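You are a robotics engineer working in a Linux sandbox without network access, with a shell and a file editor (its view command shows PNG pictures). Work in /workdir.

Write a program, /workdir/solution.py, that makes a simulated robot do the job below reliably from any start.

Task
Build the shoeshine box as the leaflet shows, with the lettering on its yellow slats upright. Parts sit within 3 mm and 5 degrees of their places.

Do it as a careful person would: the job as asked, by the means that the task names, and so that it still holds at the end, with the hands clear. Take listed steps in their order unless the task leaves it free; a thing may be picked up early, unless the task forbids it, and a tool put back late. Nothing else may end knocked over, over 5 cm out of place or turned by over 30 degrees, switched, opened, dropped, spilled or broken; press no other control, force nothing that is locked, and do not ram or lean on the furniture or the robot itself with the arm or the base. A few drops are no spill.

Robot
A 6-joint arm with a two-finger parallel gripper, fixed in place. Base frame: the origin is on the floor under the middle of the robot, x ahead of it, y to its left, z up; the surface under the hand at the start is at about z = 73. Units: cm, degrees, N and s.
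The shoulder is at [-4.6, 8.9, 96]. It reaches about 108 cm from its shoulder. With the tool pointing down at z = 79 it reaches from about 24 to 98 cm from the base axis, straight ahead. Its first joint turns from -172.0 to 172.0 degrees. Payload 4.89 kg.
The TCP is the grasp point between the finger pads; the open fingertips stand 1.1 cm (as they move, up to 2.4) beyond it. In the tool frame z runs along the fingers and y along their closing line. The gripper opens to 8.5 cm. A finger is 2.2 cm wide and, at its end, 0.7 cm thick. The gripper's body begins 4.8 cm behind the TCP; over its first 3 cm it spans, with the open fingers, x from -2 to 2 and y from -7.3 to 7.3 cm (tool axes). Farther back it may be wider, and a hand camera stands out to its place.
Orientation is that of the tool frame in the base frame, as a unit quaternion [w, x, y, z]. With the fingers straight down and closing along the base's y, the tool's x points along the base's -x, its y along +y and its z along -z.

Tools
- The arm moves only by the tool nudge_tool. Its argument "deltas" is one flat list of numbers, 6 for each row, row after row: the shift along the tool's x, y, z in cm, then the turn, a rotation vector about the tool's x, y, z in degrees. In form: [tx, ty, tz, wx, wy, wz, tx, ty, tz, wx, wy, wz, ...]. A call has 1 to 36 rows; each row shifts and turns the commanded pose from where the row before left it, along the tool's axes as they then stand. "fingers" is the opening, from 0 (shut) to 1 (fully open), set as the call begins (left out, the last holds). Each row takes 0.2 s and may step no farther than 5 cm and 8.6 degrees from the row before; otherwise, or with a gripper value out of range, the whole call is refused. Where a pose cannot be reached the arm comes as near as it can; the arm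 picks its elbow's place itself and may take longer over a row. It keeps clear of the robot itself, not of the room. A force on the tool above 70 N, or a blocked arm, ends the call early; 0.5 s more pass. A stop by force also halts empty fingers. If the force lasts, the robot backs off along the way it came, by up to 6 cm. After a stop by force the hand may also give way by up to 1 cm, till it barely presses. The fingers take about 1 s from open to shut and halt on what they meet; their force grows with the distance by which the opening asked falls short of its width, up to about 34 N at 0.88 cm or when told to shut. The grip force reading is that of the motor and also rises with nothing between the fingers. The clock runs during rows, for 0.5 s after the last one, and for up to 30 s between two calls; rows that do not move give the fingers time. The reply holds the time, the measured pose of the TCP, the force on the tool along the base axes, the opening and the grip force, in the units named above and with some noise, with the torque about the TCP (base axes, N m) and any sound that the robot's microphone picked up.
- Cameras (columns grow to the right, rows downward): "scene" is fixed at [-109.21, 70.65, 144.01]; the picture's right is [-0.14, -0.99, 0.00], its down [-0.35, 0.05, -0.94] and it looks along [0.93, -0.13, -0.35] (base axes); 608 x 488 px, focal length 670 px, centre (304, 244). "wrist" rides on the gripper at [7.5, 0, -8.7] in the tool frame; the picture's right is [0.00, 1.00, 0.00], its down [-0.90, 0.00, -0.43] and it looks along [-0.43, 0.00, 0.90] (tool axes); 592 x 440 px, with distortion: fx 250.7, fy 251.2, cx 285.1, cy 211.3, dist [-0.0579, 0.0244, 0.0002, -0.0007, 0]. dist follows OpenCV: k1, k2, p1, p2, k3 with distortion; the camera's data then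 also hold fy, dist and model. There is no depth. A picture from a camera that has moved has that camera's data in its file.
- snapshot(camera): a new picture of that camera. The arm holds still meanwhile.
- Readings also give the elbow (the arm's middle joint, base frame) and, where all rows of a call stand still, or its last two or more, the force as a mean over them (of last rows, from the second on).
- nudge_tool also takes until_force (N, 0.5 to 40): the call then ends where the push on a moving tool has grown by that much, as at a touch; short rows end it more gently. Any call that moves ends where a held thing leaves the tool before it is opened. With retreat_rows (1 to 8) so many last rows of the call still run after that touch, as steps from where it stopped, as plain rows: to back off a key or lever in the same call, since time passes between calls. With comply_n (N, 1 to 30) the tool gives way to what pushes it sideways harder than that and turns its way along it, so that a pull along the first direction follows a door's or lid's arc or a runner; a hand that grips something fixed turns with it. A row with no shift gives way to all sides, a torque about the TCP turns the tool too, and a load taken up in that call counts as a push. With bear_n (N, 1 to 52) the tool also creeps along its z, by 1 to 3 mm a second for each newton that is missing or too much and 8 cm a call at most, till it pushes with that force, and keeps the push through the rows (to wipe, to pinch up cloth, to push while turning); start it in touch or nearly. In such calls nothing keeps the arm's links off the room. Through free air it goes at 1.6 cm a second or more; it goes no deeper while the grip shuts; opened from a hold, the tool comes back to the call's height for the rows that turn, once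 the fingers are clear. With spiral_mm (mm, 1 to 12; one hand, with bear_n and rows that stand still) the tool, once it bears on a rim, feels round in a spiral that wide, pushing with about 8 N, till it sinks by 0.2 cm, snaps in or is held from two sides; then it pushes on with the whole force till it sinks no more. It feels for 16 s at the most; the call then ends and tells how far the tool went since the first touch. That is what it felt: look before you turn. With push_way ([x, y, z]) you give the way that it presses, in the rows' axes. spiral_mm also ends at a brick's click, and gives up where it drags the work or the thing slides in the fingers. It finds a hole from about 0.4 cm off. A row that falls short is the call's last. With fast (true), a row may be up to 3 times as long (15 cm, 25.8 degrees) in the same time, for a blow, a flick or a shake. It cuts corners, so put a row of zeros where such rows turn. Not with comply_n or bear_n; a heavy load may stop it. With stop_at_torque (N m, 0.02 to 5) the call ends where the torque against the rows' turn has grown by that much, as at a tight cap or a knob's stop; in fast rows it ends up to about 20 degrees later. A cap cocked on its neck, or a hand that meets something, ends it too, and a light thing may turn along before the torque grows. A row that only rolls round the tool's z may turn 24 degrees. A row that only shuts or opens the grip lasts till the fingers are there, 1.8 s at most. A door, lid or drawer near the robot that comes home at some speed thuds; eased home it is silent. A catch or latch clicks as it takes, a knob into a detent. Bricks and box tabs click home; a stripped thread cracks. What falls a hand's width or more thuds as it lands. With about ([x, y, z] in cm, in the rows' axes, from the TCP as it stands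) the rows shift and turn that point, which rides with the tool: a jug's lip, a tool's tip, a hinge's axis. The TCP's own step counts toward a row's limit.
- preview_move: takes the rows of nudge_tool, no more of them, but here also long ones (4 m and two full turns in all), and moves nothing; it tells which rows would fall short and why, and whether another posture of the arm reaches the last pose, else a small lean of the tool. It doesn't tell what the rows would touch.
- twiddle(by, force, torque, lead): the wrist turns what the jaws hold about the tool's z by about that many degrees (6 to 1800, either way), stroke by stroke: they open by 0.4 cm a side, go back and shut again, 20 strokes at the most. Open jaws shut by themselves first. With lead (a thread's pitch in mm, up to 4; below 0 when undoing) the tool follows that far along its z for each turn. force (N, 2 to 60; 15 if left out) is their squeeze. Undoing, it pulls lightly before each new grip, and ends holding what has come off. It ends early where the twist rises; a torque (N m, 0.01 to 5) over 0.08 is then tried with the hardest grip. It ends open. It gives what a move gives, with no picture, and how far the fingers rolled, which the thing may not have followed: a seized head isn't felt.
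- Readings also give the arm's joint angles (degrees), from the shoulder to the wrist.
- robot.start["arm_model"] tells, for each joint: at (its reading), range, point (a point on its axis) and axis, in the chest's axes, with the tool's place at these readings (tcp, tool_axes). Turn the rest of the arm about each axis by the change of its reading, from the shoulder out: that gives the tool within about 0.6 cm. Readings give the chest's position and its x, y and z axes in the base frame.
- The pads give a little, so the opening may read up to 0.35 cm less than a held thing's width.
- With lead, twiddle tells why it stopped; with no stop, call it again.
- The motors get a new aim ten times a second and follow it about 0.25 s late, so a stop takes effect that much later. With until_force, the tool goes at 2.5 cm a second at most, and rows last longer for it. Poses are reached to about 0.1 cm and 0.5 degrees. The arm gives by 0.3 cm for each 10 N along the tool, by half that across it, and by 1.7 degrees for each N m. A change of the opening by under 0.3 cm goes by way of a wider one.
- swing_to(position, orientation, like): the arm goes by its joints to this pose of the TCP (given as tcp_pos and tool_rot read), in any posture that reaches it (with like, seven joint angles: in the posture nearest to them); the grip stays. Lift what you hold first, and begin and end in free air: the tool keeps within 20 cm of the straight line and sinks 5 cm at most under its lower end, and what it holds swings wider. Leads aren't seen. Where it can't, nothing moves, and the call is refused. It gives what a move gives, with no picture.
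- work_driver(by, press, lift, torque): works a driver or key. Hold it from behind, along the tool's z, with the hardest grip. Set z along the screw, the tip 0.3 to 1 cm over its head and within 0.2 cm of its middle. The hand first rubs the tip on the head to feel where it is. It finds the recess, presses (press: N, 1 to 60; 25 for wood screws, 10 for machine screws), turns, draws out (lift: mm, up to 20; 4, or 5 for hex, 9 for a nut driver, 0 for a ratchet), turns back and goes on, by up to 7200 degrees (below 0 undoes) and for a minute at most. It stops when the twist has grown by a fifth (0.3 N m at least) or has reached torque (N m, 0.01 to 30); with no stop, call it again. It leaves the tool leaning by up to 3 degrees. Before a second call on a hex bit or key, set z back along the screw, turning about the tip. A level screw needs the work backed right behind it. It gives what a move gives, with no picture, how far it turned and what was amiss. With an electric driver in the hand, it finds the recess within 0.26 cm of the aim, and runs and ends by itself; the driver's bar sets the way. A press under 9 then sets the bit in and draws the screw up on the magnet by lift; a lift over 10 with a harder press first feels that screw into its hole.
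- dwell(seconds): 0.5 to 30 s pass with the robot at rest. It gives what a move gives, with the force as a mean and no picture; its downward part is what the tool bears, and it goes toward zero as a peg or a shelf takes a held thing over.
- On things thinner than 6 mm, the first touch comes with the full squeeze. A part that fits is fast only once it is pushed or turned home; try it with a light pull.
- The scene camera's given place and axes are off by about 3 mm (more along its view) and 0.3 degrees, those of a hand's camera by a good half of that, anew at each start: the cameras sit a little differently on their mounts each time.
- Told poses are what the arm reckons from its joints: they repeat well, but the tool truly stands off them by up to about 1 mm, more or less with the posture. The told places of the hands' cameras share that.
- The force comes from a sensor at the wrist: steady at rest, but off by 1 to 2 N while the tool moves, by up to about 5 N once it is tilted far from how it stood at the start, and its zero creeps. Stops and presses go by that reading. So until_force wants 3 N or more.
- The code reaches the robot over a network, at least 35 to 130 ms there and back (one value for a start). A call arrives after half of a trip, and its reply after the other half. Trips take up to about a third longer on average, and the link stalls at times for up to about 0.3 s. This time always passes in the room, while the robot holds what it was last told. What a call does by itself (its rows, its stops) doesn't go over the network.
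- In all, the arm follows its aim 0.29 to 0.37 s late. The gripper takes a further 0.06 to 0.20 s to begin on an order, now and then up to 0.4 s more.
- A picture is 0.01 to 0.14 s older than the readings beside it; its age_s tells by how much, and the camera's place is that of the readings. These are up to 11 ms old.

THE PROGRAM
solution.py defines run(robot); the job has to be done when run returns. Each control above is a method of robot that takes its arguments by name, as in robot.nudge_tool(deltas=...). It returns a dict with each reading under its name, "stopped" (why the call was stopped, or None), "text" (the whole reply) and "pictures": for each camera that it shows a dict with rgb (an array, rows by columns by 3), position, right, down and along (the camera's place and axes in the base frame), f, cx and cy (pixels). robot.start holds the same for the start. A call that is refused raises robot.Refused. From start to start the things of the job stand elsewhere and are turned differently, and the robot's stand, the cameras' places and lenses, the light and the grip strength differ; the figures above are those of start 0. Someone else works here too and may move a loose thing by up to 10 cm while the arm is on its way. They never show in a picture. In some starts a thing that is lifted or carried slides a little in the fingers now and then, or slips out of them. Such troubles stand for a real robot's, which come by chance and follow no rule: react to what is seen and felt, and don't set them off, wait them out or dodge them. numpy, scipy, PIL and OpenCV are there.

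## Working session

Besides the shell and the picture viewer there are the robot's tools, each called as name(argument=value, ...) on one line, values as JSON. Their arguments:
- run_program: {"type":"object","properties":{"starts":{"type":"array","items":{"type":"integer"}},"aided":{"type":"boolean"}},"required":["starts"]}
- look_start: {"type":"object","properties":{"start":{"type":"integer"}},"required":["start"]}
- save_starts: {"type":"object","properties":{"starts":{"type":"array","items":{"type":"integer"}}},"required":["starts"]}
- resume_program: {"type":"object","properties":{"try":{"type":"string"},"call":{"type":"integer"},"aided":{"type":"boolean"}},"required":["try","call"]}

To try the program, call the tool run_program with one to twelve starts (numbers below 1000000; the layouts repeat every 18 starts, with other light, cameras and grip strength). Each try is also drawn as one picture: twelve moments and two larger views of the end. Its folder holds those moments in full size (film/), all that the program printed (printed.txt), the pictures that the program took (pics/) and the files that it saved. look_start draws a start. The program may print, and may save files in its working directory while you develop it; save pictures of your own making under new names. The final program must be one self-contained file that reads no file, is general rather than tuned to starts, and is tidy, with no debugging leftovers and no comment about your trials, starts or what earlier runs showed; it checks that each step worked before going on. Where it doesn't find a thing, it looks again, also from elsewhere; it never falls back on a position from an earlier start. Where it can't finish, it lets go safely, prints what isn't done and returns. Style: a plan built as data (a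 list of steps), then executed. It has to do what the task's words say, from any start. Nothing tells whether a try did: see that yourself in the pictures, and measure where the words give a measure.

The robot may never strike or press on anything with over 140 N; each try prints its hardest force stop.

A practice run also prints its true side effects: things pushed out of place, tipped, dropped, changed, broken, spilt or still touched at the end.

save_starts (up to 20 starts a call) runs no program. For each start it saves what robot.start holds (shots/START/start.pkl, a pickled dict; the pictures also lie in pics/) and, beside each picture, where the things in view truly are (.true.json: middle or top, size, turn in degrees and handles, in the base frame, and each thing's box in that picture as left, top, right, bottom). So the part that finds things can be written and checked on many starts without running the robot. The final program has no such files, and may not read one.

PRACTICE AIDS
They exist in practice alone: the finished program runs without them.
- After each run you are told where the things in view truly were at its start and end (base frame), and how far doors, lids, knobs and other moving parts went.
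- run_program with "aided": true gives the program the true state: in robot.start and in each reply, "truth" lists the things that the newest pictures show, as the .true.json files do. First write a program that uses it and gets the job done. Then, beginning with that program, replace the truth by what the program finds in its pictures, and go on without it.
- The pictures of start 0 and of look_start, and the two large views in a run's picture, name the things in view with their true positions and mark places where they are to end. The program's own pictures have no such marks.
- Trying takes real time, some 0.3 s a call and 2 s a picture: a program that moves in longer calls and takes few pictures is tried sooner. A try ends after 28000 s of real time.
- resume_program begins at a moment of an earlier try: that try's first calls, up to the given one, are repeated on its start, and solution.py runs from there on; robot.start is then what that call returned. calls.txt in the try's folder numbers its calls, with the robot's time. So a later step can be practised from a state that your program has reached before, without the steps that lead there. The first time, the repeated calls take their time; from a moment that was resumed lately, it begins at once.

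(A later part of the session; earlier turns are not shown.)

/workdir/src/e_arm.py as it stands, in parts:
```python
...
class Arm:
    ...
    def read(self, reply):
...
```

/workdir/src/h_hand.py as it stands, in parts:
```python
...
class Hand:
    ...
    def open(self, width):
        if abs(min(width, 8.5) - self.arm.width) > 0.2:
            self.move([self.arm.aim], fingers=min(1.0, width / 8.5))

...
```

run_program(starts=[54,55,56,57,58,59,60,61,62,63,64,65], aided=true)

```text
start 54: the program ran to its end; ended at 1332 s after 701 calls; force stops 0; side effects: none; picture: runs/017_start54/film.png
truly, at the start (base frame, cm): floor board middle [48.4, 39.8, 73.8], turned 125.0 degrees; end panel middle [60.5, 23.9, 81.4], turned -45.0 degrees; end panel middle [65.8, 18.6, 81.4], turned -45.0 degrees; yellow slat middle [35.7, 51.2, 73.4], turned 34.0 degrees; notched slat middle [30.1, 62.9, 75.2], turned 46.0 degrees; yellow slat middle [30.3, 57.0, 75.2], turned 45.0 degrees; notched slat middle [23.7, 65.7, 75.2], turned 45.0 degrees; divider middle [72.4, 37.5, 77.6], turned -45.0 degrees; divider middle [75.8, 34.1, 77.6], turned -45.0 degrees; divider middle [79.2, 30.7, 77.6], turned -45.0 degrees; top board middle [20.3, 73.3, 75.1], turned 45.0 degrees; sole tread middle [49.0, 64.7, 74.3], turned -74.0 degrees; heel tread middle [59.9, 55.9, 74.5], turned -124.0 degrees; leaflet middle [70.8, 71.2, 86.3], turned -42.0 degrees
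truly, at the end (base frame, cm): floor board middle [48.3, 39.6, 73.8], turned 124.0 degrees; end panel middle [54.3, 30.8, 81.4], turned 124.0 degrees; end panel middle [42.3, 48.3, 81.3], turned -56.0 degrees; notched slat middle [53.3, 43.0, 79.8], turned 124.0 degrees; yellow slat middle [43.3, 36.2, 76.3], turned 124.0 degrees; notched slat middle [43.3, 36.2, 79.8], turned 124.0 degrees; divider middle [51.1, 35.5, 78.7], turned -56.0 degrees; divider middle [45.5, 43.7, 78.7], turned 124.0 degrees; divider middle [48.3, 39.6, 78.7], turned 124.0 degrees; top board middle [48.3, 39.5, 88.8], turned 124.0 degrees; sole tread middle [44.6, 45.0, 89.6], turned 123.0 degrees; heel tread middle [52.0, 34.0, 89.9], turned 123.0 degrees; leaflet middle [70.8, 71.2, 86.3], turned -42.0 degrees
first end panel: the yellow slat is not where it was
first end panel: the fingers missed the yellow slat
first end panel: the fingers missed the yellow slat
first end panel: the fingers missed the yellow slat
first divider: the divider does not sit in its place
top board: the top board slipped out of the fingers
The shoeshine box is built.

start 55: the program ran to its end; ended at 919 s after 487 calls; force stops 0; side effects: none; picture: runs/017_start55/film.png
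truly, at the start (base frame, cm): floor board middle [35.4, 47.4, 73.8], turned 166.0 degrees; end panel middle [46.4, 23.9, 81.4], turned -45.0 degrees; end panel middle [51.7, 18.6, 81.4], turned -45.0 degrees; yellow slat middle [19.1, 56.2, 75.2], turned 45.0 degrees; notched slat middle [12.7, 62.5, 75.2], turned 45.0 degrees; yellow slat middle [15.9, 59.4, 75.2], turned 45.0 degrees; notched slat middle [9.5, 65.7, 75.2], turned 45.0 degrees; divider middle [58.3, 37.5, 77.6], turned -45.0 degrees; divider middle [61.7, 34.1, 77.6], turned -45.0 degrees; divider middle [65.1, 30.7, 77.6], turned -45.0 degrees; top board middle [0.5, 76.5, 74.6], turned 9.0 degrees; sole tread middle [31.4, 78.4, 74.3], turned 70.0 degrees; heel tread middle [21.7, 85.7, 74.5], turned 168.0 degrees
truly, at the end (base frame, cm): floor board middle [35.4, 47.4, 73.8], turned 166.0 degrees; end panel middle [45.7, 44.8, 81.4], turned 167.0 degrees; end panel middle [25.0, 49.8, 81.3], turned -14.0 degrees; yellow slat middle [34.0, 41.4, 76.3], turned 166.0 degrees; notched slat middle [33.8, 41.5, 79.8], turned 166.0 degrees; divider middle [40.0, 46.1, 78.7], turned -14.0 degrees; divider middle [30.4, 48.6, 78.7], turned -14.0 degrees; divider middle [35.2, 47.3, 78.7], turned -14.0 degrees; top board middle [35.3, 47.3, 88.8], turned 166.0 degrees; sole tread middle [28.9, 48.9, 89.6], turned 166.0 degrees; heel tread middle [41.8, 45.7, 89.9], turned 166.0 degrees
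second notched slat: the notched slat slipped out of the fingers
top board: the top board is not where it was
second notched slat: it is not in its place
The shoeshine box is built.

start 56: the program ran to its end; ended at 1125 s after 602 calls; force stops 0; side effects: none; picture: runs/017_start56/film.png
truly, at the start (base frame, cm): floor board middle [42.3, 45.9, 73.8], turned 162.0 degrees; end panel middle [57.0, 27.4, 81.4], turned -45.0 degrees; end panel middle [62.3, 22.1, 81.4], turned -45.0 degrees; yellow slat middle [29.7, 59.7, 75.2], turned 45.0 degrees; notched slat middle [23.3, 66.1, 75.2], turned 45.0 degrees; yellow slat middle [26.5, 62.9, 75.2], turned 45.0 degrees; notched slat middle [20.1, 69.3, 75.2], turned 45.0 degrees; divider middle [68.9, 41.0, 77.6], turned -45.0 degrees; divider middle [72.3, 37.6, 77.6], turned -45.0 degrees; divider middle [75.7, 34.2, 77.6], turned -45.0 degrees; top board middle [8.4, 75.9, 74.7], turned 4.0 degrees; sole tread middle [42.1, 74.1, 74.5], turned -45.0 degrees; heel tread middle [50.0, 66.6, 74.5], turned -119.0 degrees
truly, at the end (base frame, cm): floor board middle [42.4, 45.9, 73.8], turned 163.0 degrees; end panel middle [52.6, 42.8, 81.3], turned 163.0 degrees; end panel middle [32.3, 49.1, 81.3], turned -17.0 degrees; notched slat middle [44.3, 51.7, 79.8], turned 163.0 degrees; yellow slat middle [40.6, 40.2, 76.3], turned 163.0 degrees; notched slat middle [40.7, 40.2, 79.8], turned 163.0 degrees; divider middle [47.3, 44.5, 78.7], turned -17.0 degrees; divider middle [37.7, 47.3, 78.7], turned -17.0 degrees; divider middle [42.6, 46.0, 78.7], turned -17.0 degrees; top board middle [42.5, 45.9, 88.8], turned 163.0 degrees; sole tread middle [36.2, 47.9, 89.6], turned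 162.0 degrees; heel tread middle [48.9, 44.0, 89.9], turned 163.0 degrees
second divider: the divider cannot reach its seat as it is held
top board: the box and the part do not keep still
The shoeshine box is built.

start 57: the program ran to its end; ended at 1048 s after 565 calls; force stops 0; side effects: none; picture: runs/017_start57/film.png
truly, at the start (base frame, cm): floor board middle [45.5, 50.9, 73.8], turned 176.0 degrees; end panel middle [60.5, 31.0, 81.4], turned -45.0 degrees; end panel middle [65.8, 25.7, 81.4], turned -45.0 degrees; yellow slat middle [33.2, 63.3, 75.2], turned 45.0 degrees; notched slat middle [26.8, 69.6, 75.2], turned 45.0 degrees; yellow slat middle [29.0, 65.5, 75.2], turned 45.0 degrees; notched slat middle [23.7, 72.8, 75.2], turned 45.0 degrees; divider middle [72.4, 44.5, 77.6], turned -45.0 degrees; divider middle [75.8, 41.2, 77.6], turned -45.0 degrees; divider middle [79.2, 37.8, 77.6], turned -45.0 degrees; top board middle [13.2, 82.5, 74.4], turned 36.0 degrees; sole tread middle [48.7, 78.4, 74.2], turned 136.0 degrees; heel tread middle [39.1, 93.6, 74.5], turned -91.0 degrees
truly, at the end (base frame, cm): floor board middle [45.5, 50.9, 73.8], turned 176.0 degrees; end panel middle [56.1, 50.2, 81.4], turned 176.0 degrees; end panel middle [35.0, 51.7, 81.3], turned -4.0 degrees; yellow slat middle [46.0, 56.9, 76.3], turned -4.0 degrees; notched slat middle [46.0, 56.9, 79.8], turned 176.0 degrees; yellow slat middle [45.1, 44.9, 76.3], turned 176.0 degrees; notched slat middle [45.1, 44.9, 79.8], turned 176.0 degrees; divider middle [50.6, 50.5, 78.7], turned -4.0 degrees; divider middle [40.6, 51.3, 78.7], turned -4.0 degrees; divider middle [45.6, 51.0, 78.7], turned -4.0 degrees; top board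 middle [45.5, 50.9, 88.8], turned 176.0 degrees; sole tread middle [38.9, 51.4, 89.6], turned 176.0 degrees; heel tread middle [52.1, 50.4, 89.9], turned 176.0 degrees
top board: the box and the part do not keep still
The shoeshine box is built.

start 58: the program ran to its end; ended at 1508 s after 765 calls; force stops 0; side effects: none; picture: runs/017_start58/film.png
truly, at the start (base frame, cm): floor board middle [33.1, 36.0, 73.8], turned 39.0 degrees; end panel middle [42.9, 20.4, 81.4], turned -45.0 degrees; end panel middle [48.2, 15.1, 81.4], turned -45.0 degrees; yellow slat middle [20.4, 46.7, 74.7], turned 49.0 degrees; notched slat middle [8.9, 58.7, 75.2], turned 45.0 degrees; yellow slat middle [12.4, 52.5, 75.2], turned 49.0 degrees; notched slat middle [5.9, 65.8, 74.7], turned 43.0 degrees; divider middle [54.7, 33.9, 77.6], turned -45.0 degrees; divider middle [58.1, 30.5, 77.6], turned -45.0 degrees; divider middle [61.5, 27.2, 77.6], turned -45.0 degrees; top board middle [2.6, 69.8, 75.1], turned 45.0 degrees; sole tread middle [43.3, 52.7, 74.2], turned -46.0 degrees; heel tread middle [16.1, 82.9, 74.6], turned 111.0 degrees
truly, at the end (base frame, cm): floor board middle [33.1, 36.0, 73.8], turned 39.0 degrees; end panel middle [24.9, 29.4, 81.4], turned 39.0 degrees; end panel middle [41.4, 42.7, 81.4], turned -141.0 degrees; yellow slat middle [37.0, 31.4, 76.3], turned 39.0 degrees; notched slat middle [37.0, 31.4, 79.8], turned 39.0 degrees; yellow slat middle [29.4, 40.7, 76.3], turned -141.0 degrees; notched slat middle [29.4, 40.7, 79.8], turned -141.0 degrees; divider middle [29.4, 32.8, 78.7], turned 39.0 degrees; divider middle [37.2, 39.0, 78.7], turned -141.0 degrees; divider middle [33.3, 36.1, 78.7],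 turned -141.0 degrees; top board middle [33.2, 36.0, 88.8], turned 39.0 degrees; sole tread middle [38.4, 40.1, 89.6], turned 38.0 degrees; heel tread middle [28.0, 31.8, 89.9], turned 39.0 degrees
first divider: the divider does not sit in its place
top board: the box and the part do not keep still
top board: the box and the part do not keep still
top board: the top board does not sit in its place
top board: the top board does not sit in its place
heel tread: the heel tread is not where it was
The shoeshine box is built.

start 59: the program ran to its end; ended at 1638 s after 815 calls; force stops 0; side effects: none; picture: runs/017_start59/film.png
truly, at the start (base frame, cm): floor board middle [55.8, 45.3, 73.8], turned 54.0 degrees; end panel middle [60.5, 23.9, 81.4], turned -45.0 degrees; end panel middle [65.8, 18.6, 81.4], turned -45.0 degrees; yellow slat middle [34.2, 49.8, 74.7], turned 31.0 degrees; notched slat middle [26.8, 62.5, 75.2], turned 45.0 degrees; yellow slat middle [30.0, 62.4, 75.2], turned 45.0 degrees; notched slat middle [20.5, 67.2, 74.7], turned 45.0 degrees; divider middle [72.4, 37.5, 77.6], turned -45.0 degrees; divider middle [75.8, 34.1, 77.6], turned -45.0 degrees; divider middle [79.2, 30.7, 77.6], turned -45.0 degrees; top board middle [13.4, 75.2, 73.7], turned -135.0 degrees; sole tread middle [49.7, 70.6, 74.2], turned 142.0 degrees; heel tread middle [33.3, 85.4, 74.5], turned 20.0 degrees
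truly, at the end (base frame, cm): floor board middle [55.8, 45.4, 73.8], turned 54.0 degrees; end panel middle [49.6, 36.7, 81.4], turned 55.0 degrees; end panel middle [62.1, 54.0, 81.4], turned -126.0 degrees; yellow slat middle [60.8, 41.9, 76.3], turned 54.0 degrees; notched slat middle [60.7, 41.9, 79.8], turned 54.0 degrees; yellow slat middle [51.0, 48.9, 76.3], turned 54.0 degrees; notched slat middle [51.0, 48.9, 79.8], turned 54.0 degrees; divider middle [53.1, 41.3, 78.7], turned -126.0 degrees; divider middle [59.0, 49.4, 78.7], turned -126.0 degrees; divider middle [56.1, 45.3, 78.7], turned -126.0 degrees; top board middle [55.9, 45.4, 88.8], turned -126.0 degrees; sole tread middle [47.6, 65.2, 74.2], turned -161.0 degrees; heel tread middle [52.0, 39.9, 89.9], turned 54.0 degrees
top board: the box and the part do not keep still
top board: the box and the part do not keep still
top board: the top board slipped out of the fingers
top board: the top board slipped out of the fingers
sole tread: the fingers met something beside the sole tread
sole tread: the fingers met something beside the sole tread
sole tread: the fingers met something beside the sole tread
sole tread: the fingers missed the sole tread
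sole tread: the fingers met something beside the sole tread
sole tread: the fingers met something beside the sole tread
sole tread: the fingers met something beside the sole tread
sole tread: the fingers met something beside the sole tread
sole tread: the fingers met something beside the sole tread
sole tread: the fingers met something beside the sole tread
Not done: sole tread

start 60: the program ran to its end; ended at 1042 s after 589 calls; force stops 0; side effects: none; picture: runs/017_start60/film.png
truly, at the start (base frame, cm): floor board middle [46.4, 33.0, 73.8], turned -33.0 degrees; end panel middle [60.5, 16.8, 81.4], turned -45.0 degrees; end panel middle [65.8, 11.5, 81.4], turned -45.0 degrees; yellow slat middle [34.5, 45.0, 73.4], turned 47.0 degrees; notched slat middle [25.5, 56.6, 75.2], turned 46.0 degrees; yellow slat middle [31.6, 51.3, 75.2], turned 44.0 degrees; notched slat middle [23.7, 58.7, 75.2], turned 45.0 degrees; divider middle [72.4, 30.4, 77.6], turned -45.0 degrees; divider middle [75.8, 27.0, 77.6], turned -45.0 degrees; divider middle [79.2, 23.6, 77.6], turned -45.0 degrees; top board middle [13.5, 70.7, 74.5], turned 161.0 degrees; sole tread middle [40.8, 82.2, 74.2], turned -50.0 degrees; heel tread middle [55.7, 71.6, 74.5], turned -164.0 degrees
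truly, at the end (base frame, cm): floor board middle [46.5, 33.2, 73.8], turned -32.0 degrees; end panel middle [55.6, 27.5, 81.4], turned 148.0 degrees; end panel middle [37.6, 38.8, 81.4], turned -32.0 degrees; notched slat middle [49.7, 38.3, 79.8], turned 148.0 degrees; yellow slat middle [43.3, 28.1, 76.3], turned 148.0 degrees; notched slat middle [43.4, 28.1, 79.8], turned 148.0 degrees; divider middle [50.8, 30.6, 78.7], turned -32.0 degrees; divider middle [42.3, 36.0, 78.7], turned -32.0 degrees; divider middle [46.5, 33.3, 78.7], turned -32.0 degrees; top board middle [46.6, 33.2, 88.8], turned 148.0 degrees; sole tread middle [41.1, 36.8, 89.6], turned 148.0 degrees; heel tread middle [52.3, 29.6, 89.9], turned 149.0 degrees
first yellow slat: the yellow slat is not where it was
sole tread: the sole tread slipped out of the fingers
The shoeshine box is built.

start 61: the program ran to its end; ended at 1228 s after 649 calls; force stops 0; side effects: none; picture: runs/017_start61/film.png
truly, at the start (base frame, cm): floor board middle [29.4, 41.0, 73.8], turned 145.0 degrees; end panel middle [46.4, 23.9, 81.4], turned -45.0 degrees; end panel middle [51.7, 18.6, 81.4], turned -45.0 degrees; yellow slat middle [19.1, 56.2, 75.2], turned 45.0 degrees; notched slat middle [12.7, 62.5, 75.2], turned 45.0 degrees; yellow slat middle [15.9, 59.4, 75.2], turned 45.0 degrees; notched slat middle [5.9, 67.0, 74.2], turned 44.0 degrees; divider middle [58.3, 37.5, 77.6], turned -45.0 degrees; divider middle [61.7, 34.1, 77.6], turned -45.0 degrees; divider middle [65.1, 30.7, 77.6], turned -45.0 degrees; top board middle [6.1, 73.4, 75.1], turned 44.0 degrees; sole tread middle [40.0, 58.6, 74.2], turned -67.0 degrees; heel tread middle [28.8, 88.3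, 74.5], turned -42.0 degrees
truly, at the end (base frame, cm): floor board middle [29.5, 41.0, 73.8], turned 145.0 degrees; end panel middle [38.3, 35.1, 81.3], turned 145.0 degrees; end panel middle [20.8, 47.1, 81.4], turned -35.0 degrees; notched slat middle [26.1, 36.2, 79.8], turned 145.0 degrees; yellow slat middle [26.2, 36.1, 76.3], turned 145.0 degrees; divider middle [33.7, 38.3, 78.7], turned -35.0 degrees; divider middle [25.6, 44.1, 78.7], turned 145.0 degrees; divider middle [29.7, 41.2, 78.7], turned -35.0 degrees; top board middle [29.6, 41.1, 88.8], turned 145.0 degrees; sole tread middle [24.2, 44.9, 89.6], turned 145.0 degrees; heel tread middle [35.1, 37.3, 89.9], turned 144.0 degrees
first end panel: the notched slat is not where it was
first end panel: the fingers missed the notched slat
heel tread: the box and the part do not keep still
The shoeshine box is built.

start 62: the program ran to its end; ended at 1015 s after 555 calls; force stops 0; side effects: none; picture: runs/017_start62/film.png
truly, at the start (base frame, cm): floor board middle [43.7, 49.0, 73.8], turned 142.0 degrees; end panel middle [49.9, 27.4, 81.4], turned -45.0 degrees; end panel middle [55.2, 22.1, 81.4], turned -45.0 degrees; yellow slat middle [28.6, 58.8, 73.4], turned 57.0 degrees; notched slat middle [15.9, 63.0, 75.2], turned 45.0 degrees; yellow slat middle [19.4, 62.9, 75.2], turned 45.0 degrees; notched slat middle [9.1, 70.0, 74.7], turned 41.0 degrees; divider middle [61.8, 41.0, 77.6], turned -45.0 degrees; divider middle [65.2, 37.6, 77.6], turned -45.0 degrees; divider middle [68.6, 34.2, 77.6], turned -45.0 degrees; top board middle [3.0, 81.3, 73.7], turned 34.0 degrees; sole tread middle [35.0, 74.1, 74.5], turned -45.0 degrees; heel tread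 middle [40.4, 87.1, 74.5], turned 26.0 degrees
truly, at the end (base frame, cm): floor board middle [43.7, 49.0, 73.8], turned 142.0 degrees; end panel middle [52.1, 42.5, 81.3], turned 142.0 degrees; end panel middle [35.3, 55.5, 81.3], turned -38.0 degrees; yellow slat middle [40.0, 44.2, 76.3], turned 142.0 degrees; notched slat middle [39.9, 44.2, 79.8], turned 142.0 degrees; divider middle [47.6, 45.9, 78.7], turned -38.0 degrees; divider middle [39.7, 52.1, 78.7], turned 142.0 degrees; divider middle [43.6, 49.1, 78.7], turned -38.0 degrees; top board middle [43.7, 49.0, 88.8], turned 142.0 degrees; sole tread middle [38.5, 53.1, 89.6], turned 142.0 degrees; heel tread middle [49.0, 44.9, 89.9], turned 144.0 degrees
first divider: the divider does not sit in its place
The shoeshine box is built.

start 63: the program ran to its end; ended at 1033 s after 516 calls; force stops 0; side effects: none; picture: runs/017_start63/film.png
truly, at the start (base frame, cm): floor board middle [42.1, 45.9, 73.8], turned 113.0 degrees; end panel middle [53.5, 31.0, 81.4], turned -45.0 degrees; end panel middle [58.8, 25.7, 81.4], turned -45.0 degrees; yellow slat middle [31.7, 62.4, 73.4], turned 50.0 degrees; notched slat middle [19.8, 69.6, 75.2], turned 45.0 degrees; yellow slat middle [25.3, 66.2, 75.2], turned 44.0 degrees; notched slat middle [16.6, 72.8, 75.2], turned 45.0 degrees; divider middle [65.3, 44.5, 77.6], turned -45.0 degrees; divider middle [68.7, 41.2, 77.6], turned -45.0 degrees; divider middle [72.1, 37.8, 77.6], turned -45.0 degrees; top board middle [5.0, 79.7, 74.4], turned 80.0 degrees; sole tread middle [38.6, 77.7, 74.5], turned -45.0 degrees; heel tread middle [34.2, 90.9, 74.5], turned -178.0 degrees
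truly, at the end (base frame, cm): floor board middle [41.9, 45.9, 73.8], turned 113.0 degrees; end panel middle [46.0, 36.1, 81.3], turned 113.0 degrees; end panel middle [37.8, 55.7, 81.3], turned -67.0 degrees; yellow slat middle [36.4, 43.6, 76.3], turned 113.0 degrees; notched slat middle [36.4, 43.5, 79.8], turned 113.0 degrees; divider middle [43.9, 41.3, 78.7], turned -67.0 degrees; divider middle [40.1, 50.5, 78.7], turned -67.0 degrees; divider middle [42.1, 45.9, 78.7], turned -67.0 degrees; top board middle [41.9, 45.9, 88.8], turned 113.0 degrees; sole tread middle [39.4, 51.9, 89.6], turned 112.0 degrees; heel tread middle [44.6, 39.6, 89.9], turned 112.0 degrees
The shoeshine box is built.

start 64: the program ran to its end; ended at 974 s after 525 calls; force stops 0; side effects: none; picture: runs/017_start64/film.png
truly, at the start (base frame, cm): floor board middle [45.0, 37.6, 73.8], turned -140.0 degrees; end panel middle [53.5, 16.8, 81.4], turned -45.0 degrees; end panel middle [58.8, 11.5, 81.4], turned -45.0 degrees; yellow slat middle [33.2, 46.6, 74.7], turned 38.0 degrees; notched slat middle [19.8, 55.5, 75.2], turned 45.0 degrees; yellow slat middle [22.9, 52.3, 75.2], turned 45.0 degrees; notched slat middle [16.6, 58.7, 75.2], turned 45.0 degrees; divider middle [65.3, 30.4, 77.6], turned -45.0 degrees; divider middle [68.7, 27.0, 77.6], turned -45.0 degrees; divider middle [72.1, 23.6, 77.6], turned -45.0 degrees; top board middle [13.2, 66.3, 75.1], turned 45.0 degrees; sole tread middle [38.6, 63.5, 74.5], turned -45.0 degrees; heel tread middle [37.6, 84.6, 74.5], turned -148.0 degrees
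truly, at the end (base frame, cm): floor board middle [45.0, 37.6, 73.8], turned -140.0 degrees; end panel middle [36.8, 30.8, 81.4], turned 40.0 degrees; end panel middle [53.1, 44.5, 81.4], turned -140.0 degrees; yellow slat middle [48.9, 33.1, 76.3], turned 40.0 degrees; notched slat middle [48.8, 33.1, 79.8], turned 40.0 degrees; yellow slat middle [41.1, 42.3, 76.3], turned -140.0 degrees; notched slat middle [41.0, 42.3, 79.8], turned -140.0 degrees; divider middle [41.2, 34.5, 78.7], turned -140.0 degrees; divider middle [48.9, 40.9, 78.7], turned -140.0 degrees; divider middle [45.1, 37.7, 78.7], turned -140.0 degrees; top board middle [44.9, 37.7, 88.8], turned 40.0 degrees; sole tread middle [50.0, 41.9, 89.6], turned 40.0 degrees; heel tread middle [39.8, 33.3, 89.9], turned 39.0 degrees
second end panel: the end panel slid in the fingers
The shoeshine box is built.

start 65: the program ran to its end; ended at 793 s after 403 calls; force stops 0; side effects: none; picture: runs/017_start65/film.png
truly, at the start (base frame, cm): floor board middle [45.7, 32.4, 73.8], turned -147.0 degrees; end panel middle [57.0, 13.3, 81.4], turned -45.0 degrees; end panel middle [62.3, 8.0, 81.4], turned -45.0 degrees; yellow slat middle [32.4, 42.1, 74.7], turned 41.0 degrees; notched slat middle [23.3, 51.9, 75.2], turned 45.0 degrees; yellow slat middle [29.0, 48.8, 75.2], turned 45.0 degrees; notched slat middle [20.1, 55.1, 75.2], turned 45.0 degrees; divider middle [68.9, 26.9, 77.6], turned -45.0 degrees; divider middle [72.3, 23.5, 77.6], turned -45.0 degrees; divider middle [75.7, 20.1, 77.6], turned -45.0 degrees; top board middle [16.8, 62.7, 75.1], turned 45.0 degrees; sole tread middle [42.1, 60.0, 74.5], turned -45.0 degrees; heel tread middle [15.6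, 77.8, 74.5], turned 77.0 degrees
truly, at the end (base frame, cm): floor board middle [45.7, 32.4, 73.8], turned -147.0 degrees; end panel middle [36.7, 26.7, 81.4], turned 33.0 degrees; end panel middle [54.6, 38.2, 81.4], turned -147.0 degrees; yellow slat middle [49.0, 27.4, 76.3], turned 33.0 degrees; notched slat middle [49.0, 27.4, 79.8], turned 33.0 degrees; yellow slat middle [42.5, 37.5, 76.3], turned 33.0 degrees; notched slat middle [42.5, 37.6, 79.8], turned 33.0 degrees; divider middle [41.5, 29.8, 78.7], turned -147.0 degrees; divider middle [65.9, 23.7, 75.8], turned -135.0 degrees; divider middle [49.9, 35.4, 78.7], turned -147.0 degrees; top board middle [16.8, 62.7, 75.1], turned 45.0 degrees; sole tread middle [42.1, 60.0, 74.5], turned -45.0 degrees; heel tread middle [15.6, 77.8, 74.5], turned 77.0 degrees
second divider: the divider slipped out of the fingers
third divider: no part can be taken to its seat
third divider: no part can be taken to its seat
third divider: no part can be taken to its seat
third divider: no part can be taken to its seat
third divider: no part can be taken to its seat
third divider: no part can be taken to its seat
third divider: no part can be taken to its seat
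third divider: no part can be taken to its seat
third divider: no part can be taken to its seat
third divider: no part can be taken to its seat
Not done: third divider, top board, heel tread, sole tread
```

```bash
cd /workdir; grep -n "" runs/017_start59/log.txt | sed -n '/top board JOB/,$p' | cut -c1-210 | head -170
```

```text
97:[378] top board JOB insert top board [13.5 75.3 73.7] tilt 0 cost 1.1 w 5.6 7.6 slant 0 0s
98:[383]   confirm top board [(0.88, 206)] [ 0.01 -0.01  0.01] [-0. -0.  0.]
99:[386]   confirm top board [(0.87, 188)] [-0.01  0.03 -0.01] [ 0.  -0.1 -0. ]
100:[390]   closed 5.59 [ 0.58 -0.16  1.2 ] [-0.05 -0.   -0.01]
101:[393]   load [(0.73, 100), (0.93, 137)] [ 0.03 -0.02  0.07] [-0.2  0.1 -0.1] bite 1.13
102:[399]   load [(0.68, 98), (0.88, 170)] [ 0.01 -0.01 -0.05] [-0.1 -0.  -0.1] bite 1.18
103:[399]   box 0.37 124.0 [0.05 0.04 0.05] [-0.   0.   0.1]
104:[399]   box 0.37 124.0 [0.06 0.05 0.05] [-0.   0.   0.1]
105:[402] TRUTH top board [52.3, 46.6, 95.5] -14.0 2 off [ 0.08  0.01 -0.27]
106:[407]   box 0.45 765.0 [-0.15 -0.21  0.02] [ 0. -0.  0.]
107:[407]   box 0.45 766.0 [-0. -0. -0.] [-0.  0. -0.]
108:[407]   box 0.45 766.0 [-0. -0.  0.] [   0.2    0.1 -180. ]
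109:[407]   box 0.45 766.0 [-0. -0. -0.] [-0.  0. -0.]
110:[407]   box 0.45 766.0 [-0. -0. -0.] [-0.  0.  0.]
111:[407]   box 0.45 766.0 [-0. -0. -0.] [ -0.2  -0.2 180. ]
112:[412]   load [(0.81, 105), (0.87, 170)] [-0.04  0.    0.3 ] [0.1 2.2 0.3] bite 0.96
113:[412]   box 0.36 137.0 [0.17 0.17 0.03] [-0.1  0.1  0. ]
114:[412]   box 0.37 141.0 [0.2  0.21 0.03] [-0.   0.   0.1]
115:[417] TRUTH top board [54.9, 41.9, 96.0] 76.0 5 off [ 0.01  0.14 -0.28]
116:[420]   box 0.45 734.0 [-0.   -0.01 -0.  ] [-0.   0.  -0.1]
117:[420]   box 0.45 734.0 [-0.  0.  0.] [0. 0. 0.]
118:[420]   box 0.45 734.0 [ 0. -0.  0.] [   0.1    0.  -180. ]
119:[420]   box 0.45 734.0 [0. 0. 0.] [ 0. -0.  0.]
120:[420]   box 0.45 734.0 [ 0. -0.  0.] [-0. -0.  0.]
121:[420]   box 0.45 735.0 [ 0. -0.  0.] [   0.1    0.  -180. ]
122:[426]   load [(0.86, 108), (0.89, 172)] [ 0.01 -0.    0.34] [0.2 2.4 0.1] bite 0.71
123:[426]   box 0.19 165.0 [0.2  0.19 0.03] [-0.   0.   0.1]
124:[426]   box 0.19 166.0 [0.22 0.22 0.03] [-0.   0.   0.1]
125:[431] TRUTH top board [55.0, 41.7, 95.4] 75.0 11 off [ 0.01  0.02 -0.83]
126:[434]   box 0.44 727.0 [0.   0.01 0.01] [ 0. -0.  0.]
127:[434]   box 0.45 727.0 [-0.  0.  0.] [ 0.  0. -0.]
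128:[434]   box 0.44 727.0 [ 0. -0. -0.] [   0.1    0.1 -180. ]
129:[434]   box 0.44 727.0 [ 0.  0. -0.] [ 0.  0. -0.]
130:[434]   box 0.44 727.0 [ 0.  0. -0.] [ 0. -0.  0.]
131:[434]   box 0.44 727.0 [0. 0. 0.] [ -0.1  -0.1 180. ]
132:[434] NOTE top board: the box and the part do not keep still
133:[434]   let_go
134:[434]   set_down
135:[439]   load [(0.84, 131), (0.95, 143)] [ 0.1  -0.03  0.85] [-0.2  6.7 -0.2] bite 0.11
136:[445] STOP  stopped in row 11: the force on the tool changed b [15.33, 77.22, 76.17] [0.7, 0.5, 0.1]
137:[449]   confirm top board [(0.77, 212)] [-0.    0.07  0.01] [-0.  -0.  -0.3]
138:[458]   box 0.52 3264.0 [0.17 0.19 0.01] [-0.1 -0.   0.1]
139:[458]   box 0.52 3262.0 [ 0.  0. -0.] [ 0. -0. -0.]
140:[458]   box 0.52 3265.0 [-0. -0. -0.] [ -0.2   0.1 180. ]
141:[458]   box 0.52 3262.0 [ 0.  0. -0.] [ 0. -0. -0.]
142:[458]   box 0.52 3264.0 [-0.  0. -0.] [-0.  0. -0.]
143:[458]   box 0.52 3262.0 [ 0.  0. -0.] [ -0.2   0.1 180. ]
144:[458] top board JOB insert top board [13.5 75.4 73.7] tilt 0 cost 1.4 w 5.6 7.6 slant 0 0s
145:[462]   confirm top board [(0.91, 178)] [ 0.02 -0.01 -0.01] [-0.1  0.1  0. ]
146:[465]   confirm top board [(0.95, 152)] [-0.   -0.03 -0.01] [ 0.  0. -0.]
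147:[469]   closed 5.59 [ 0.25 -0.13  1.34] [-0.    0.02  0.03]
148:[472]   load [(0.77, 78), (0.95, 135)] [-0.05  0.03  0.05] [ 0.3 -0.3  0.2] bite 1.19
149:[477]   load [(0.69, 78), (0.86, 169)] [ 0.03 -0.01 -0.  ] [-0.1  0.1 -0.1] bite 1.19
150:[477]   box 0.28 111.0 [ 0.01 -0.03  0.01] [ 0.   0.1 -0.4]
151:[477]   box 0.29 111.0 [ 0.02 -0.03  0.01] [ 0.   0.1 -0.4]
152:[485]   box 0.46 790.0 [-0.15 -0.18 -0.02] [ 0.1  0.  -0.1]
153:[485]   box 0.46 790.0 [-0. -0. -0.] [-0.  0.  0.]
154:[485]   box 0.46 789.0 [-0. -0. -0.] [ -0.1  -0.1 180. ]
155:[485]   box 0.46 790.0 [-0. -0. -0.] [-0.  0.  0.]
156:[485]   box 0.45 789.0 [-0. -0. -0.] [-0.  0. -0.]
157:[485]   box 0.46 790.0 [-0. -0. -0.] [   0.2    0.1 -180. ]
158:[489]   load [(0.69, 78), (0.87, 170)] [ 0.03  0.02 -0.04] [ 0.3 -0.   0.1] bite 1.23
159:[489]   box 0.3 120.0 [0.12 0.14 0.03] [-0.   0.1 -0.3]
160:[489]   box 0.32 121.0 [0.14 0.15 0.03] [-0.   0.1 -0.3]
161:[497]   box 0.45 782.0 [-0. -0. -0.] [-0. -0.  0.]
162:[497]   box 0.44 782.0 [ 0.  0. -0.] [-0.  0.  0.]
163:[497]   box 0.44 782.0 [0. 0. 0.] [ -0.2  -0.1 180. ]
164:[497]   box 0.44 782.0 [0. 0. 0.] [ 0.  0. -0.]
165:[497]   box 0.44 782.0 [0. 0. 0.] [-0.  0. -0.]
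166:[497]   box 0.44 781.0 [ 0.  0. -0.] [   0.2    0.1 -180. ]
167:[501]   load [(0.66, 78), (0.86, 171)] [ 0.01 -0.03  0.02] [-0.2 -0.1 -0.2] bite 1.21
168:[501]   box 0.31 124.0 [0.15 0.14 0.03] [-0.   0.1 -0.3]
169:[501]   box 0.34 121.0 [0.17 0.14 0.03] [-0.   0.  -0.4]
170:[509]   box 0.44 788.0 [-0.01  0.    0.  ] [ 0.   0.  -0.1]
171:[509]   box 0.44 789.0 [0. 0. 0.] [-0. -0.  0.]
172:[509]   box 0.44 789.0 [ 0. -0.  0.] [   0.1    0.2 -180. ]
173:[509]   box 0.44 789.0 [0. 0. 0.] [ 0. -0. -0.]
174:[509]   box 0.44 789.0 [0. 0. 0.] [-0. -0.  0.]
175:[509]   box 0.44 789.0 [0. 0. 0.] [   0.1    0.2 -180. ]
176:[509] NOTE top board: the box and the part do not keep still
177:[509]   let_go
178:[509]   set_down
179:[514]   load [(0.85, 78), (0.95, 135)] [-0.02  0.02 -0.03] [ 0.2 -0.1  0.2] bite 1.24
180:[517] STOP  stopped in row 11: the force on the tool changed b [14.96, 76.98, 75.12] [0.0, -0.4, 2.2]
181:[521]   confirm top board [(0.95, 154)] [-0.11  0.04  0.01] [0.2 0.2 0.4]
182:[530]   box 0.53 3267.0 [0.14 0.18 0.02] [-0.1  0.1  0. ]
183:[530]   box 0.53 3267.0 [0. 0. 0.] [ 0. -0.  0.]
184:[530]   box 0.53 3267.0 [ 0.  0. -0.] [  -0.2   -0.2 -180. ]
185:[530]   box 0.53 3267.0 [ 0.  0. -0.] [ 0. -0. -0.]
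186:[530]   box 0.53 3267.0 [ 0.  0. -0.] [ 0. -0.  0.]
187:[530]   box 0.53 3267.0 [ 0.  0. -0.] [  0.2   0.2 180. ]
188:[530] top board JOB insert top board [13.4 75.4 73.7] tilt 0 cost 1.6 w 5.6 7.6 slant 0 0s
189:[535]   confirm top board [(0.93, 209)] [-0.02  0.02 -0.02] [ 0.  -0.2 -0. ]
190:[538]   confirm top board [(0.84, 179)] [-0.    0.    0.01] [-0. -0. -0.]
191:[542]   closed 5.59 [0.48 0.39 3.54] [ 0.03 -0.1  -0.07]
192:[545]   load [(0.75, 80), (0.95, 142)] [ 0.   -0.02  0.06] [-0.3 -0.  -0.2] bite 0.67
193:[551]   load [(0.73, 80), (0.87, 178)] [-0.01 -0.03 -0.01] [-0.1 -0.1  0.3] bite 0.68
194:[551]   box 0.44 167.0 [0.05 0.1  0.01] [ 0.1 -0.1 -0.1]
195:[557] STOP  stopped in row 7: the force on the tool changed by [56.14, 45.8, 92.02] [0.1, -0.1, 0.6]
196:[560]   press 1.24 [-1.42 -0.06 10.44] [ 0.1  -0.03 -0.04]
197:[563]   sits top board False [(0.85, 80), (0.88, 177)] [0.01 0.07 1.27] [ 0.1 -0.  -0.4]
198:[567]   load [(0.77, 80), (0.88, 179)] [ 0.    0.02 -0.01] [ 0.1  0.1 -0. ] bite 0.69
199:[567]   box 0.47 166.0 [-0.01 -0.03 -0.  ] [ 0.  -0.   0.1]
200:[568] STOP  stopped in row 5: the held thing left the tool; th [56.13, 45.73, 93.97] [0.0, 0.2, 0.0]
201:[568] TRUTH top board [55.8, 45.1, 89.4] -126.0 3 off [-0.26 -0.62 -2.6 ]
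202:[569] NOTE top board: the top board slipped out of the fingers
203:[569]   let_go
204:[579]   box 0.31 3503.0 [-0.13 -0.22  0.  ] [-0.2  0.1  0.1]
205:[579]   box 0.31 3503.0 [-0.14 -0.22  0.  ] [-0.2  0.1  0.1]
206:[579]   box 0.31 3503.0 [-0.14 -0.22  0.  ] [-0.2  0.1  0.1]
207:[579]   box 0.31 3503.0 [-0.14 -0.22  0.  ] [  -0.2   -0.3 -179.9]
208:[579]   box 0.31 3503.0 [-0.13 -0.21 -0.  ] [-0.2  0.1  0.1]
209:[579]   box 0.31 3503.0 [-0.14 -0.22  0.  ] [-0.2  0.1  0.1]
210:[579]   box 0.31 3503.0 [-0.13 -0.21 -0.  ] [  -0.1   -0.2 -179.9]
211:[579]   found top board [55.9 45.1 89.4] 54 up [0.06 0.   1.  ] 0.88
212:[579] top board JOB insert top board [55.9 45.1 89.4] tilt 3 cost 0.0 w 5.6 7.6 slant 3 0s
213:[583]   confirm top board [(0.89, 201)] [-0.02 -0.01  0.03] [ 0.2 -0.1 -0.1]
214:[586]   confirm top board [(0.89, 177)] [-0.01  0.01 -0.  ] [-0. -0.  0.]
215:[590]   closed 5.59 [-0.41 -0.12  1.46] [ 0.02 -0.03  0.14]
216:[591] STOP  stopped in row 8: the held thing left the tool; th [55.75, 45.11, 96.15] [0.5, 0.0, 0.0]
217:[591] TRUTH divider [56.1, 45.3, 78.7] -126.0 3 off [ 0.16 -0.21 -0.01]
218:[591] TRUTH top board [55.8, 45.4, 88.8] -126.0 0 off [ 0.04  0.27 -6.64]
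219:[592] NOTE top board: the top board slipped out of the fingers
220:[592]   let_go
221:[602]   box 0.32 3498.0 [-0.04 -0.07 -0.02] [ 0.2 -0.1  0.1]
222:[602]   box 0.32 3497.0 [-0.04 -0.07 -0.02] [ 0.2 -0.1  0.1]
223:[602]   box 0.32 3497.0 [-0.04 -0.07 -0.02] [ 0.2 -0.1  0.1]
224:[602]   box 0.32 3497.0 [-0.04 -0.06 -0.02] [  -0.2   -0.4 -179.9]
225:[602]   box 0.32 3496.0 [-0.04 -0.06 -0.02] [ 0.2 -0.1  0.1]
226:[602]   box 0.32 3497.0 [-0.04 -0.06 -0.02] [ 0.2 -0.1  0.1]
227:[602]   box 0.32 3496.0 [-0.04 -0.06 -0.02] [  -0.2   -0.4 -179.9]
228:[602]   found top board [55.9 45.4 88.8] 54 up [ 0. -0.  1.] 0.89
229:[602] heel tread JOB insert heel tread [33.4 85.5 74.5] tilt 26 cost 2.4 w 7.4 8.5 slant 2 0s
230:[605]   confirm heel tread [(0.82, 135)] [ 0.04 -0.01  0.05] [0.9 0.4 0. ]
231:[607]   confirm heel tread [(0.76, 132)] [ 0.03 -0.01 -0.01] [-0.1 -0.1  0. ]
232:[611]   closed 7.41 [-0.17 -0.05  1.43] [-0.04 -0.03  0.03]
233:[614]   load [(0.75, 71), (0.72, 73)] [-0.11  0.    0.18] [-0.6 -0.2 -0.6] bite 1.25
234:[618]   load [(0.59, 70), (0.87, 66)] [ 0.16 -0.   -0.04] [ 0.4 -0.4  0.5] bite 1.29
235:[624]   press -0.02 [ 0.38 -0.12 11.5 ] [-0.07  0.46  0.04]
236:[629]   sits heel tread True [(0.58, 101), (0.82, 111)] [ 0.07  0.02 -0.02] [ 0.5  0.7 -0.4]
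237:[629] sole tread JOB insert sole tread [47.8 63.6 74.2] tilt 24 cost 1.0 w 5.7 7.9 slant 16 0s
238:[632]   confirm sole tread [(0.76, 201)] [-0.09  0.02  0.15] [ 0.4 -0.   0.1]
239:[635]   confirm sole tread [(0.77, 201)] [-0.02 -0.03  0.02] [0.1 0.1 0. ]
240:[637] STOP  stopped in row 4: the force on the tool changed by [47.84, 64.4, 76.91] [-0.7, 0.8, 1.2]
241:[638] NOTE sole tread: the fingers met something beside the sole tread
242:[638]   let_go
243:[648] sole tread JOB park sole tread [47.7 63.6 74.4] tilt 23 cost 1.0 w 5.7 7.9 slant 15 0s
244:[650]   confirm sole tread [(0.87, 199)] [0.17 0.09 0.01] [ 0.2 -0.3 -0.1]
245:[653]   confirm sole tread [(0.8, 199)] [ 0.   -0.   -0.03] [-0.   0.  -0.1]
246:[655] STOP  stopped in row 5: the force on the tool changed by [48.0, 64.51, 76.91] [-0.8, 0.2, 0.7]
247:[656] NOTE sole tread: the fingers met something beside the sole tread
248:[656]   let_go
249:[666] sole tread JOB insert sole tread [47.9 63.7 74.3] tilt 23 cost 0.8 w 5.7 7.7 slant 23 0s
250:[669]   confirm sole tread [(0.75, 216)] [-0.19 -0.02  0.02] [0.1 0.1 0.1]
251:[672]   confirm sole tread [(0.78, 216)] [-0.02 -0.02 -0.02] [-0.  -0.  -0.1]
252:[674] STOP  stopped in row 3: the force on the tool changed by [47.64, 65.07, 77.39] [-1.9, 1.5, 2.9]
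253:[675] NOTE sole tread: the fingers met something beside the sole tread
254:[675]   let_go
255:[685] sole tread JOB insert sole tread [47.7 63.7 74.3] tilt 23 cost 1.8 w 5.7 7.9 slant 15 0s
256:[688]   confirm sole tread [(0.8, 201)] [ 0.02 -0.02  0.08] [0.3 0.2 0.1]
257:[691]   confirm sole tread [(0.77, 201)] [-0.02 -0.02 -0.04] [-0.1  0.2  0. ]
258:[694] TRUTH sole tread [47.7, 65.1, 74.2] -162.0 22 off [ 0.05  1.46 -0.17]
259:[695] STOP  stopped in row 2: the held thing left the tool; th [47.87, 64.62, 77.8] [-3.0, -0.1, 6.9]
260:[695] TRUTH sole tread [47.8, 64.6, 74.2] -162.0 9 off [ 0.15  0.96 -0.17]
261:[696]   closed 7.96 [-1.19  0.55  1.52] [-0.13 -0.05 -1.31]
262:[696] NOTE sole tread: the fingers missed the sole tread
263:[696]   let_go
264:[706]   found sole tread [47.7 65.3 74.2] -161 up [-0.    0.39  0.92] 0.74
265:[706] sole tread JOB insert sole tread [47.7 65.3 74.2] tilt 23 cost 4.8 w 5.7 6.4 slant 26 0s
266:[710]   confirm sole tread [(0.75, 207)] [-0.09 -0.03  0.15] [0.3 0.1 0.1]
```

```bash
cd /workdir && ls runs/017_start59 runs/017_start59/film | head -40; cat runs/017_start59/printed.txt | head -5; python3 - <<'EOF'
import pickle,glob
import json
f=sorted(glob.glob('/workdir/shots/*/pics/*.true.json'))[:1]
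print(f)
if f: print(open(f[0]).read()[:1500])
EOF
```

```text
runs/017_start59:
calls.txt
film
film.png
log.txt
moves.txt
pics
printed.txt
shots.pkl
solution.py
states.pkl

runs/017_start59/film:
00_0s.png
01_98s.png
02_232s.png
03_372s.png
04_557s.png
05_682s.png
06_912s.png
07_1086s.png
08_1128s.png
09_1248s.png
10_1477s.png
11_1638s.png
top board: the box and the part do not keep still
top board: the box and the part do not keep still
top board: the top board slipped out of the fingers
top board: the top board slipped out of the fingers
sole tread: the fingers met something beside the sole tread
['/workdir/shots/0/pics/000_scene.true.json']
{"time_s": 0.0, "things": [{"name": "floor board", "centre": [48.4, 39.8, 73.8], "size": [27.0, 16.4, 1.6], "yaw": 125.0, "tilt": 0, "foot_top_z": [73.0, 74.6], "box": [274, 252, 392, 304]}, {"name": "end panel", "centre": [60.5, 23.9, 81.4], "size": [2.0, 14.8, 16.1], "yaw": -45.0, "tilt": 0, "foot_top_z": [73.3, 89.4], "box": [358, 202, 408, 260]}, {"name": "end panel", "centre": [65.8, 18.6, 81.4], "size": [2.0, 14.8, 16.1], "yaw": -45.0, "tilt": 0, "foot_top_z": [73.3, 89.4], "box": [385, 195, 421, 252]}, {"name": "yellow slat", "centre": [35.7, 51.2, 73.4], "size": [20.7, 0.8, 3.5], "yaw": 34.0, "tilt": 90, "foot_top_z": [73.0, 73.8], "box": [265, 285, 333, 320]}, {"name": "notched slat", "centre": [30.1, 62.9, 75.2], "size": [20.7, 0.8, 3.5], "yaw": 46.0, "tilt": 0, "foot_top_z": [73.5, 77.0], "box": [215, 290, 287, 327]}, {"name": "yellow slat", "centre": [30.3, 57.0, 75.2], "size": [20.7, 0.8, 3.5], "yaw": 45.0, "tilt": 0, "foot_top_z": [73.5, 77.0], "box": [241, 288, 313, 326]}, {"name": "notched slat", "centre": [23.7, 65.7, 75.2], "size": [20.7, 0.8, 3.5], "yaw": 45.0, "tilt": 0, "foot_top_z": [73.5, 77.0], "box": [204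, 302, 277, 343]}, {"name": "divider", "centre": [72.4, 37.5, 77.6], "size": [0.6, 13.8, 8.2], "yaw": -45.0, "tilt": 0, "foot_top_z": [73.5, 81.7], "box": [307, 213, 347, 248]}, {"name": "divider", "centre": [75.8, 34.1, 77.6], "size": [0.6, 13.8, 8.2], "yaw": -45.0, "tilt": 0, "foot_top_z": [73.5, 81.7], "box": [316, 209, 356, 244]}, {"name": "divide
```

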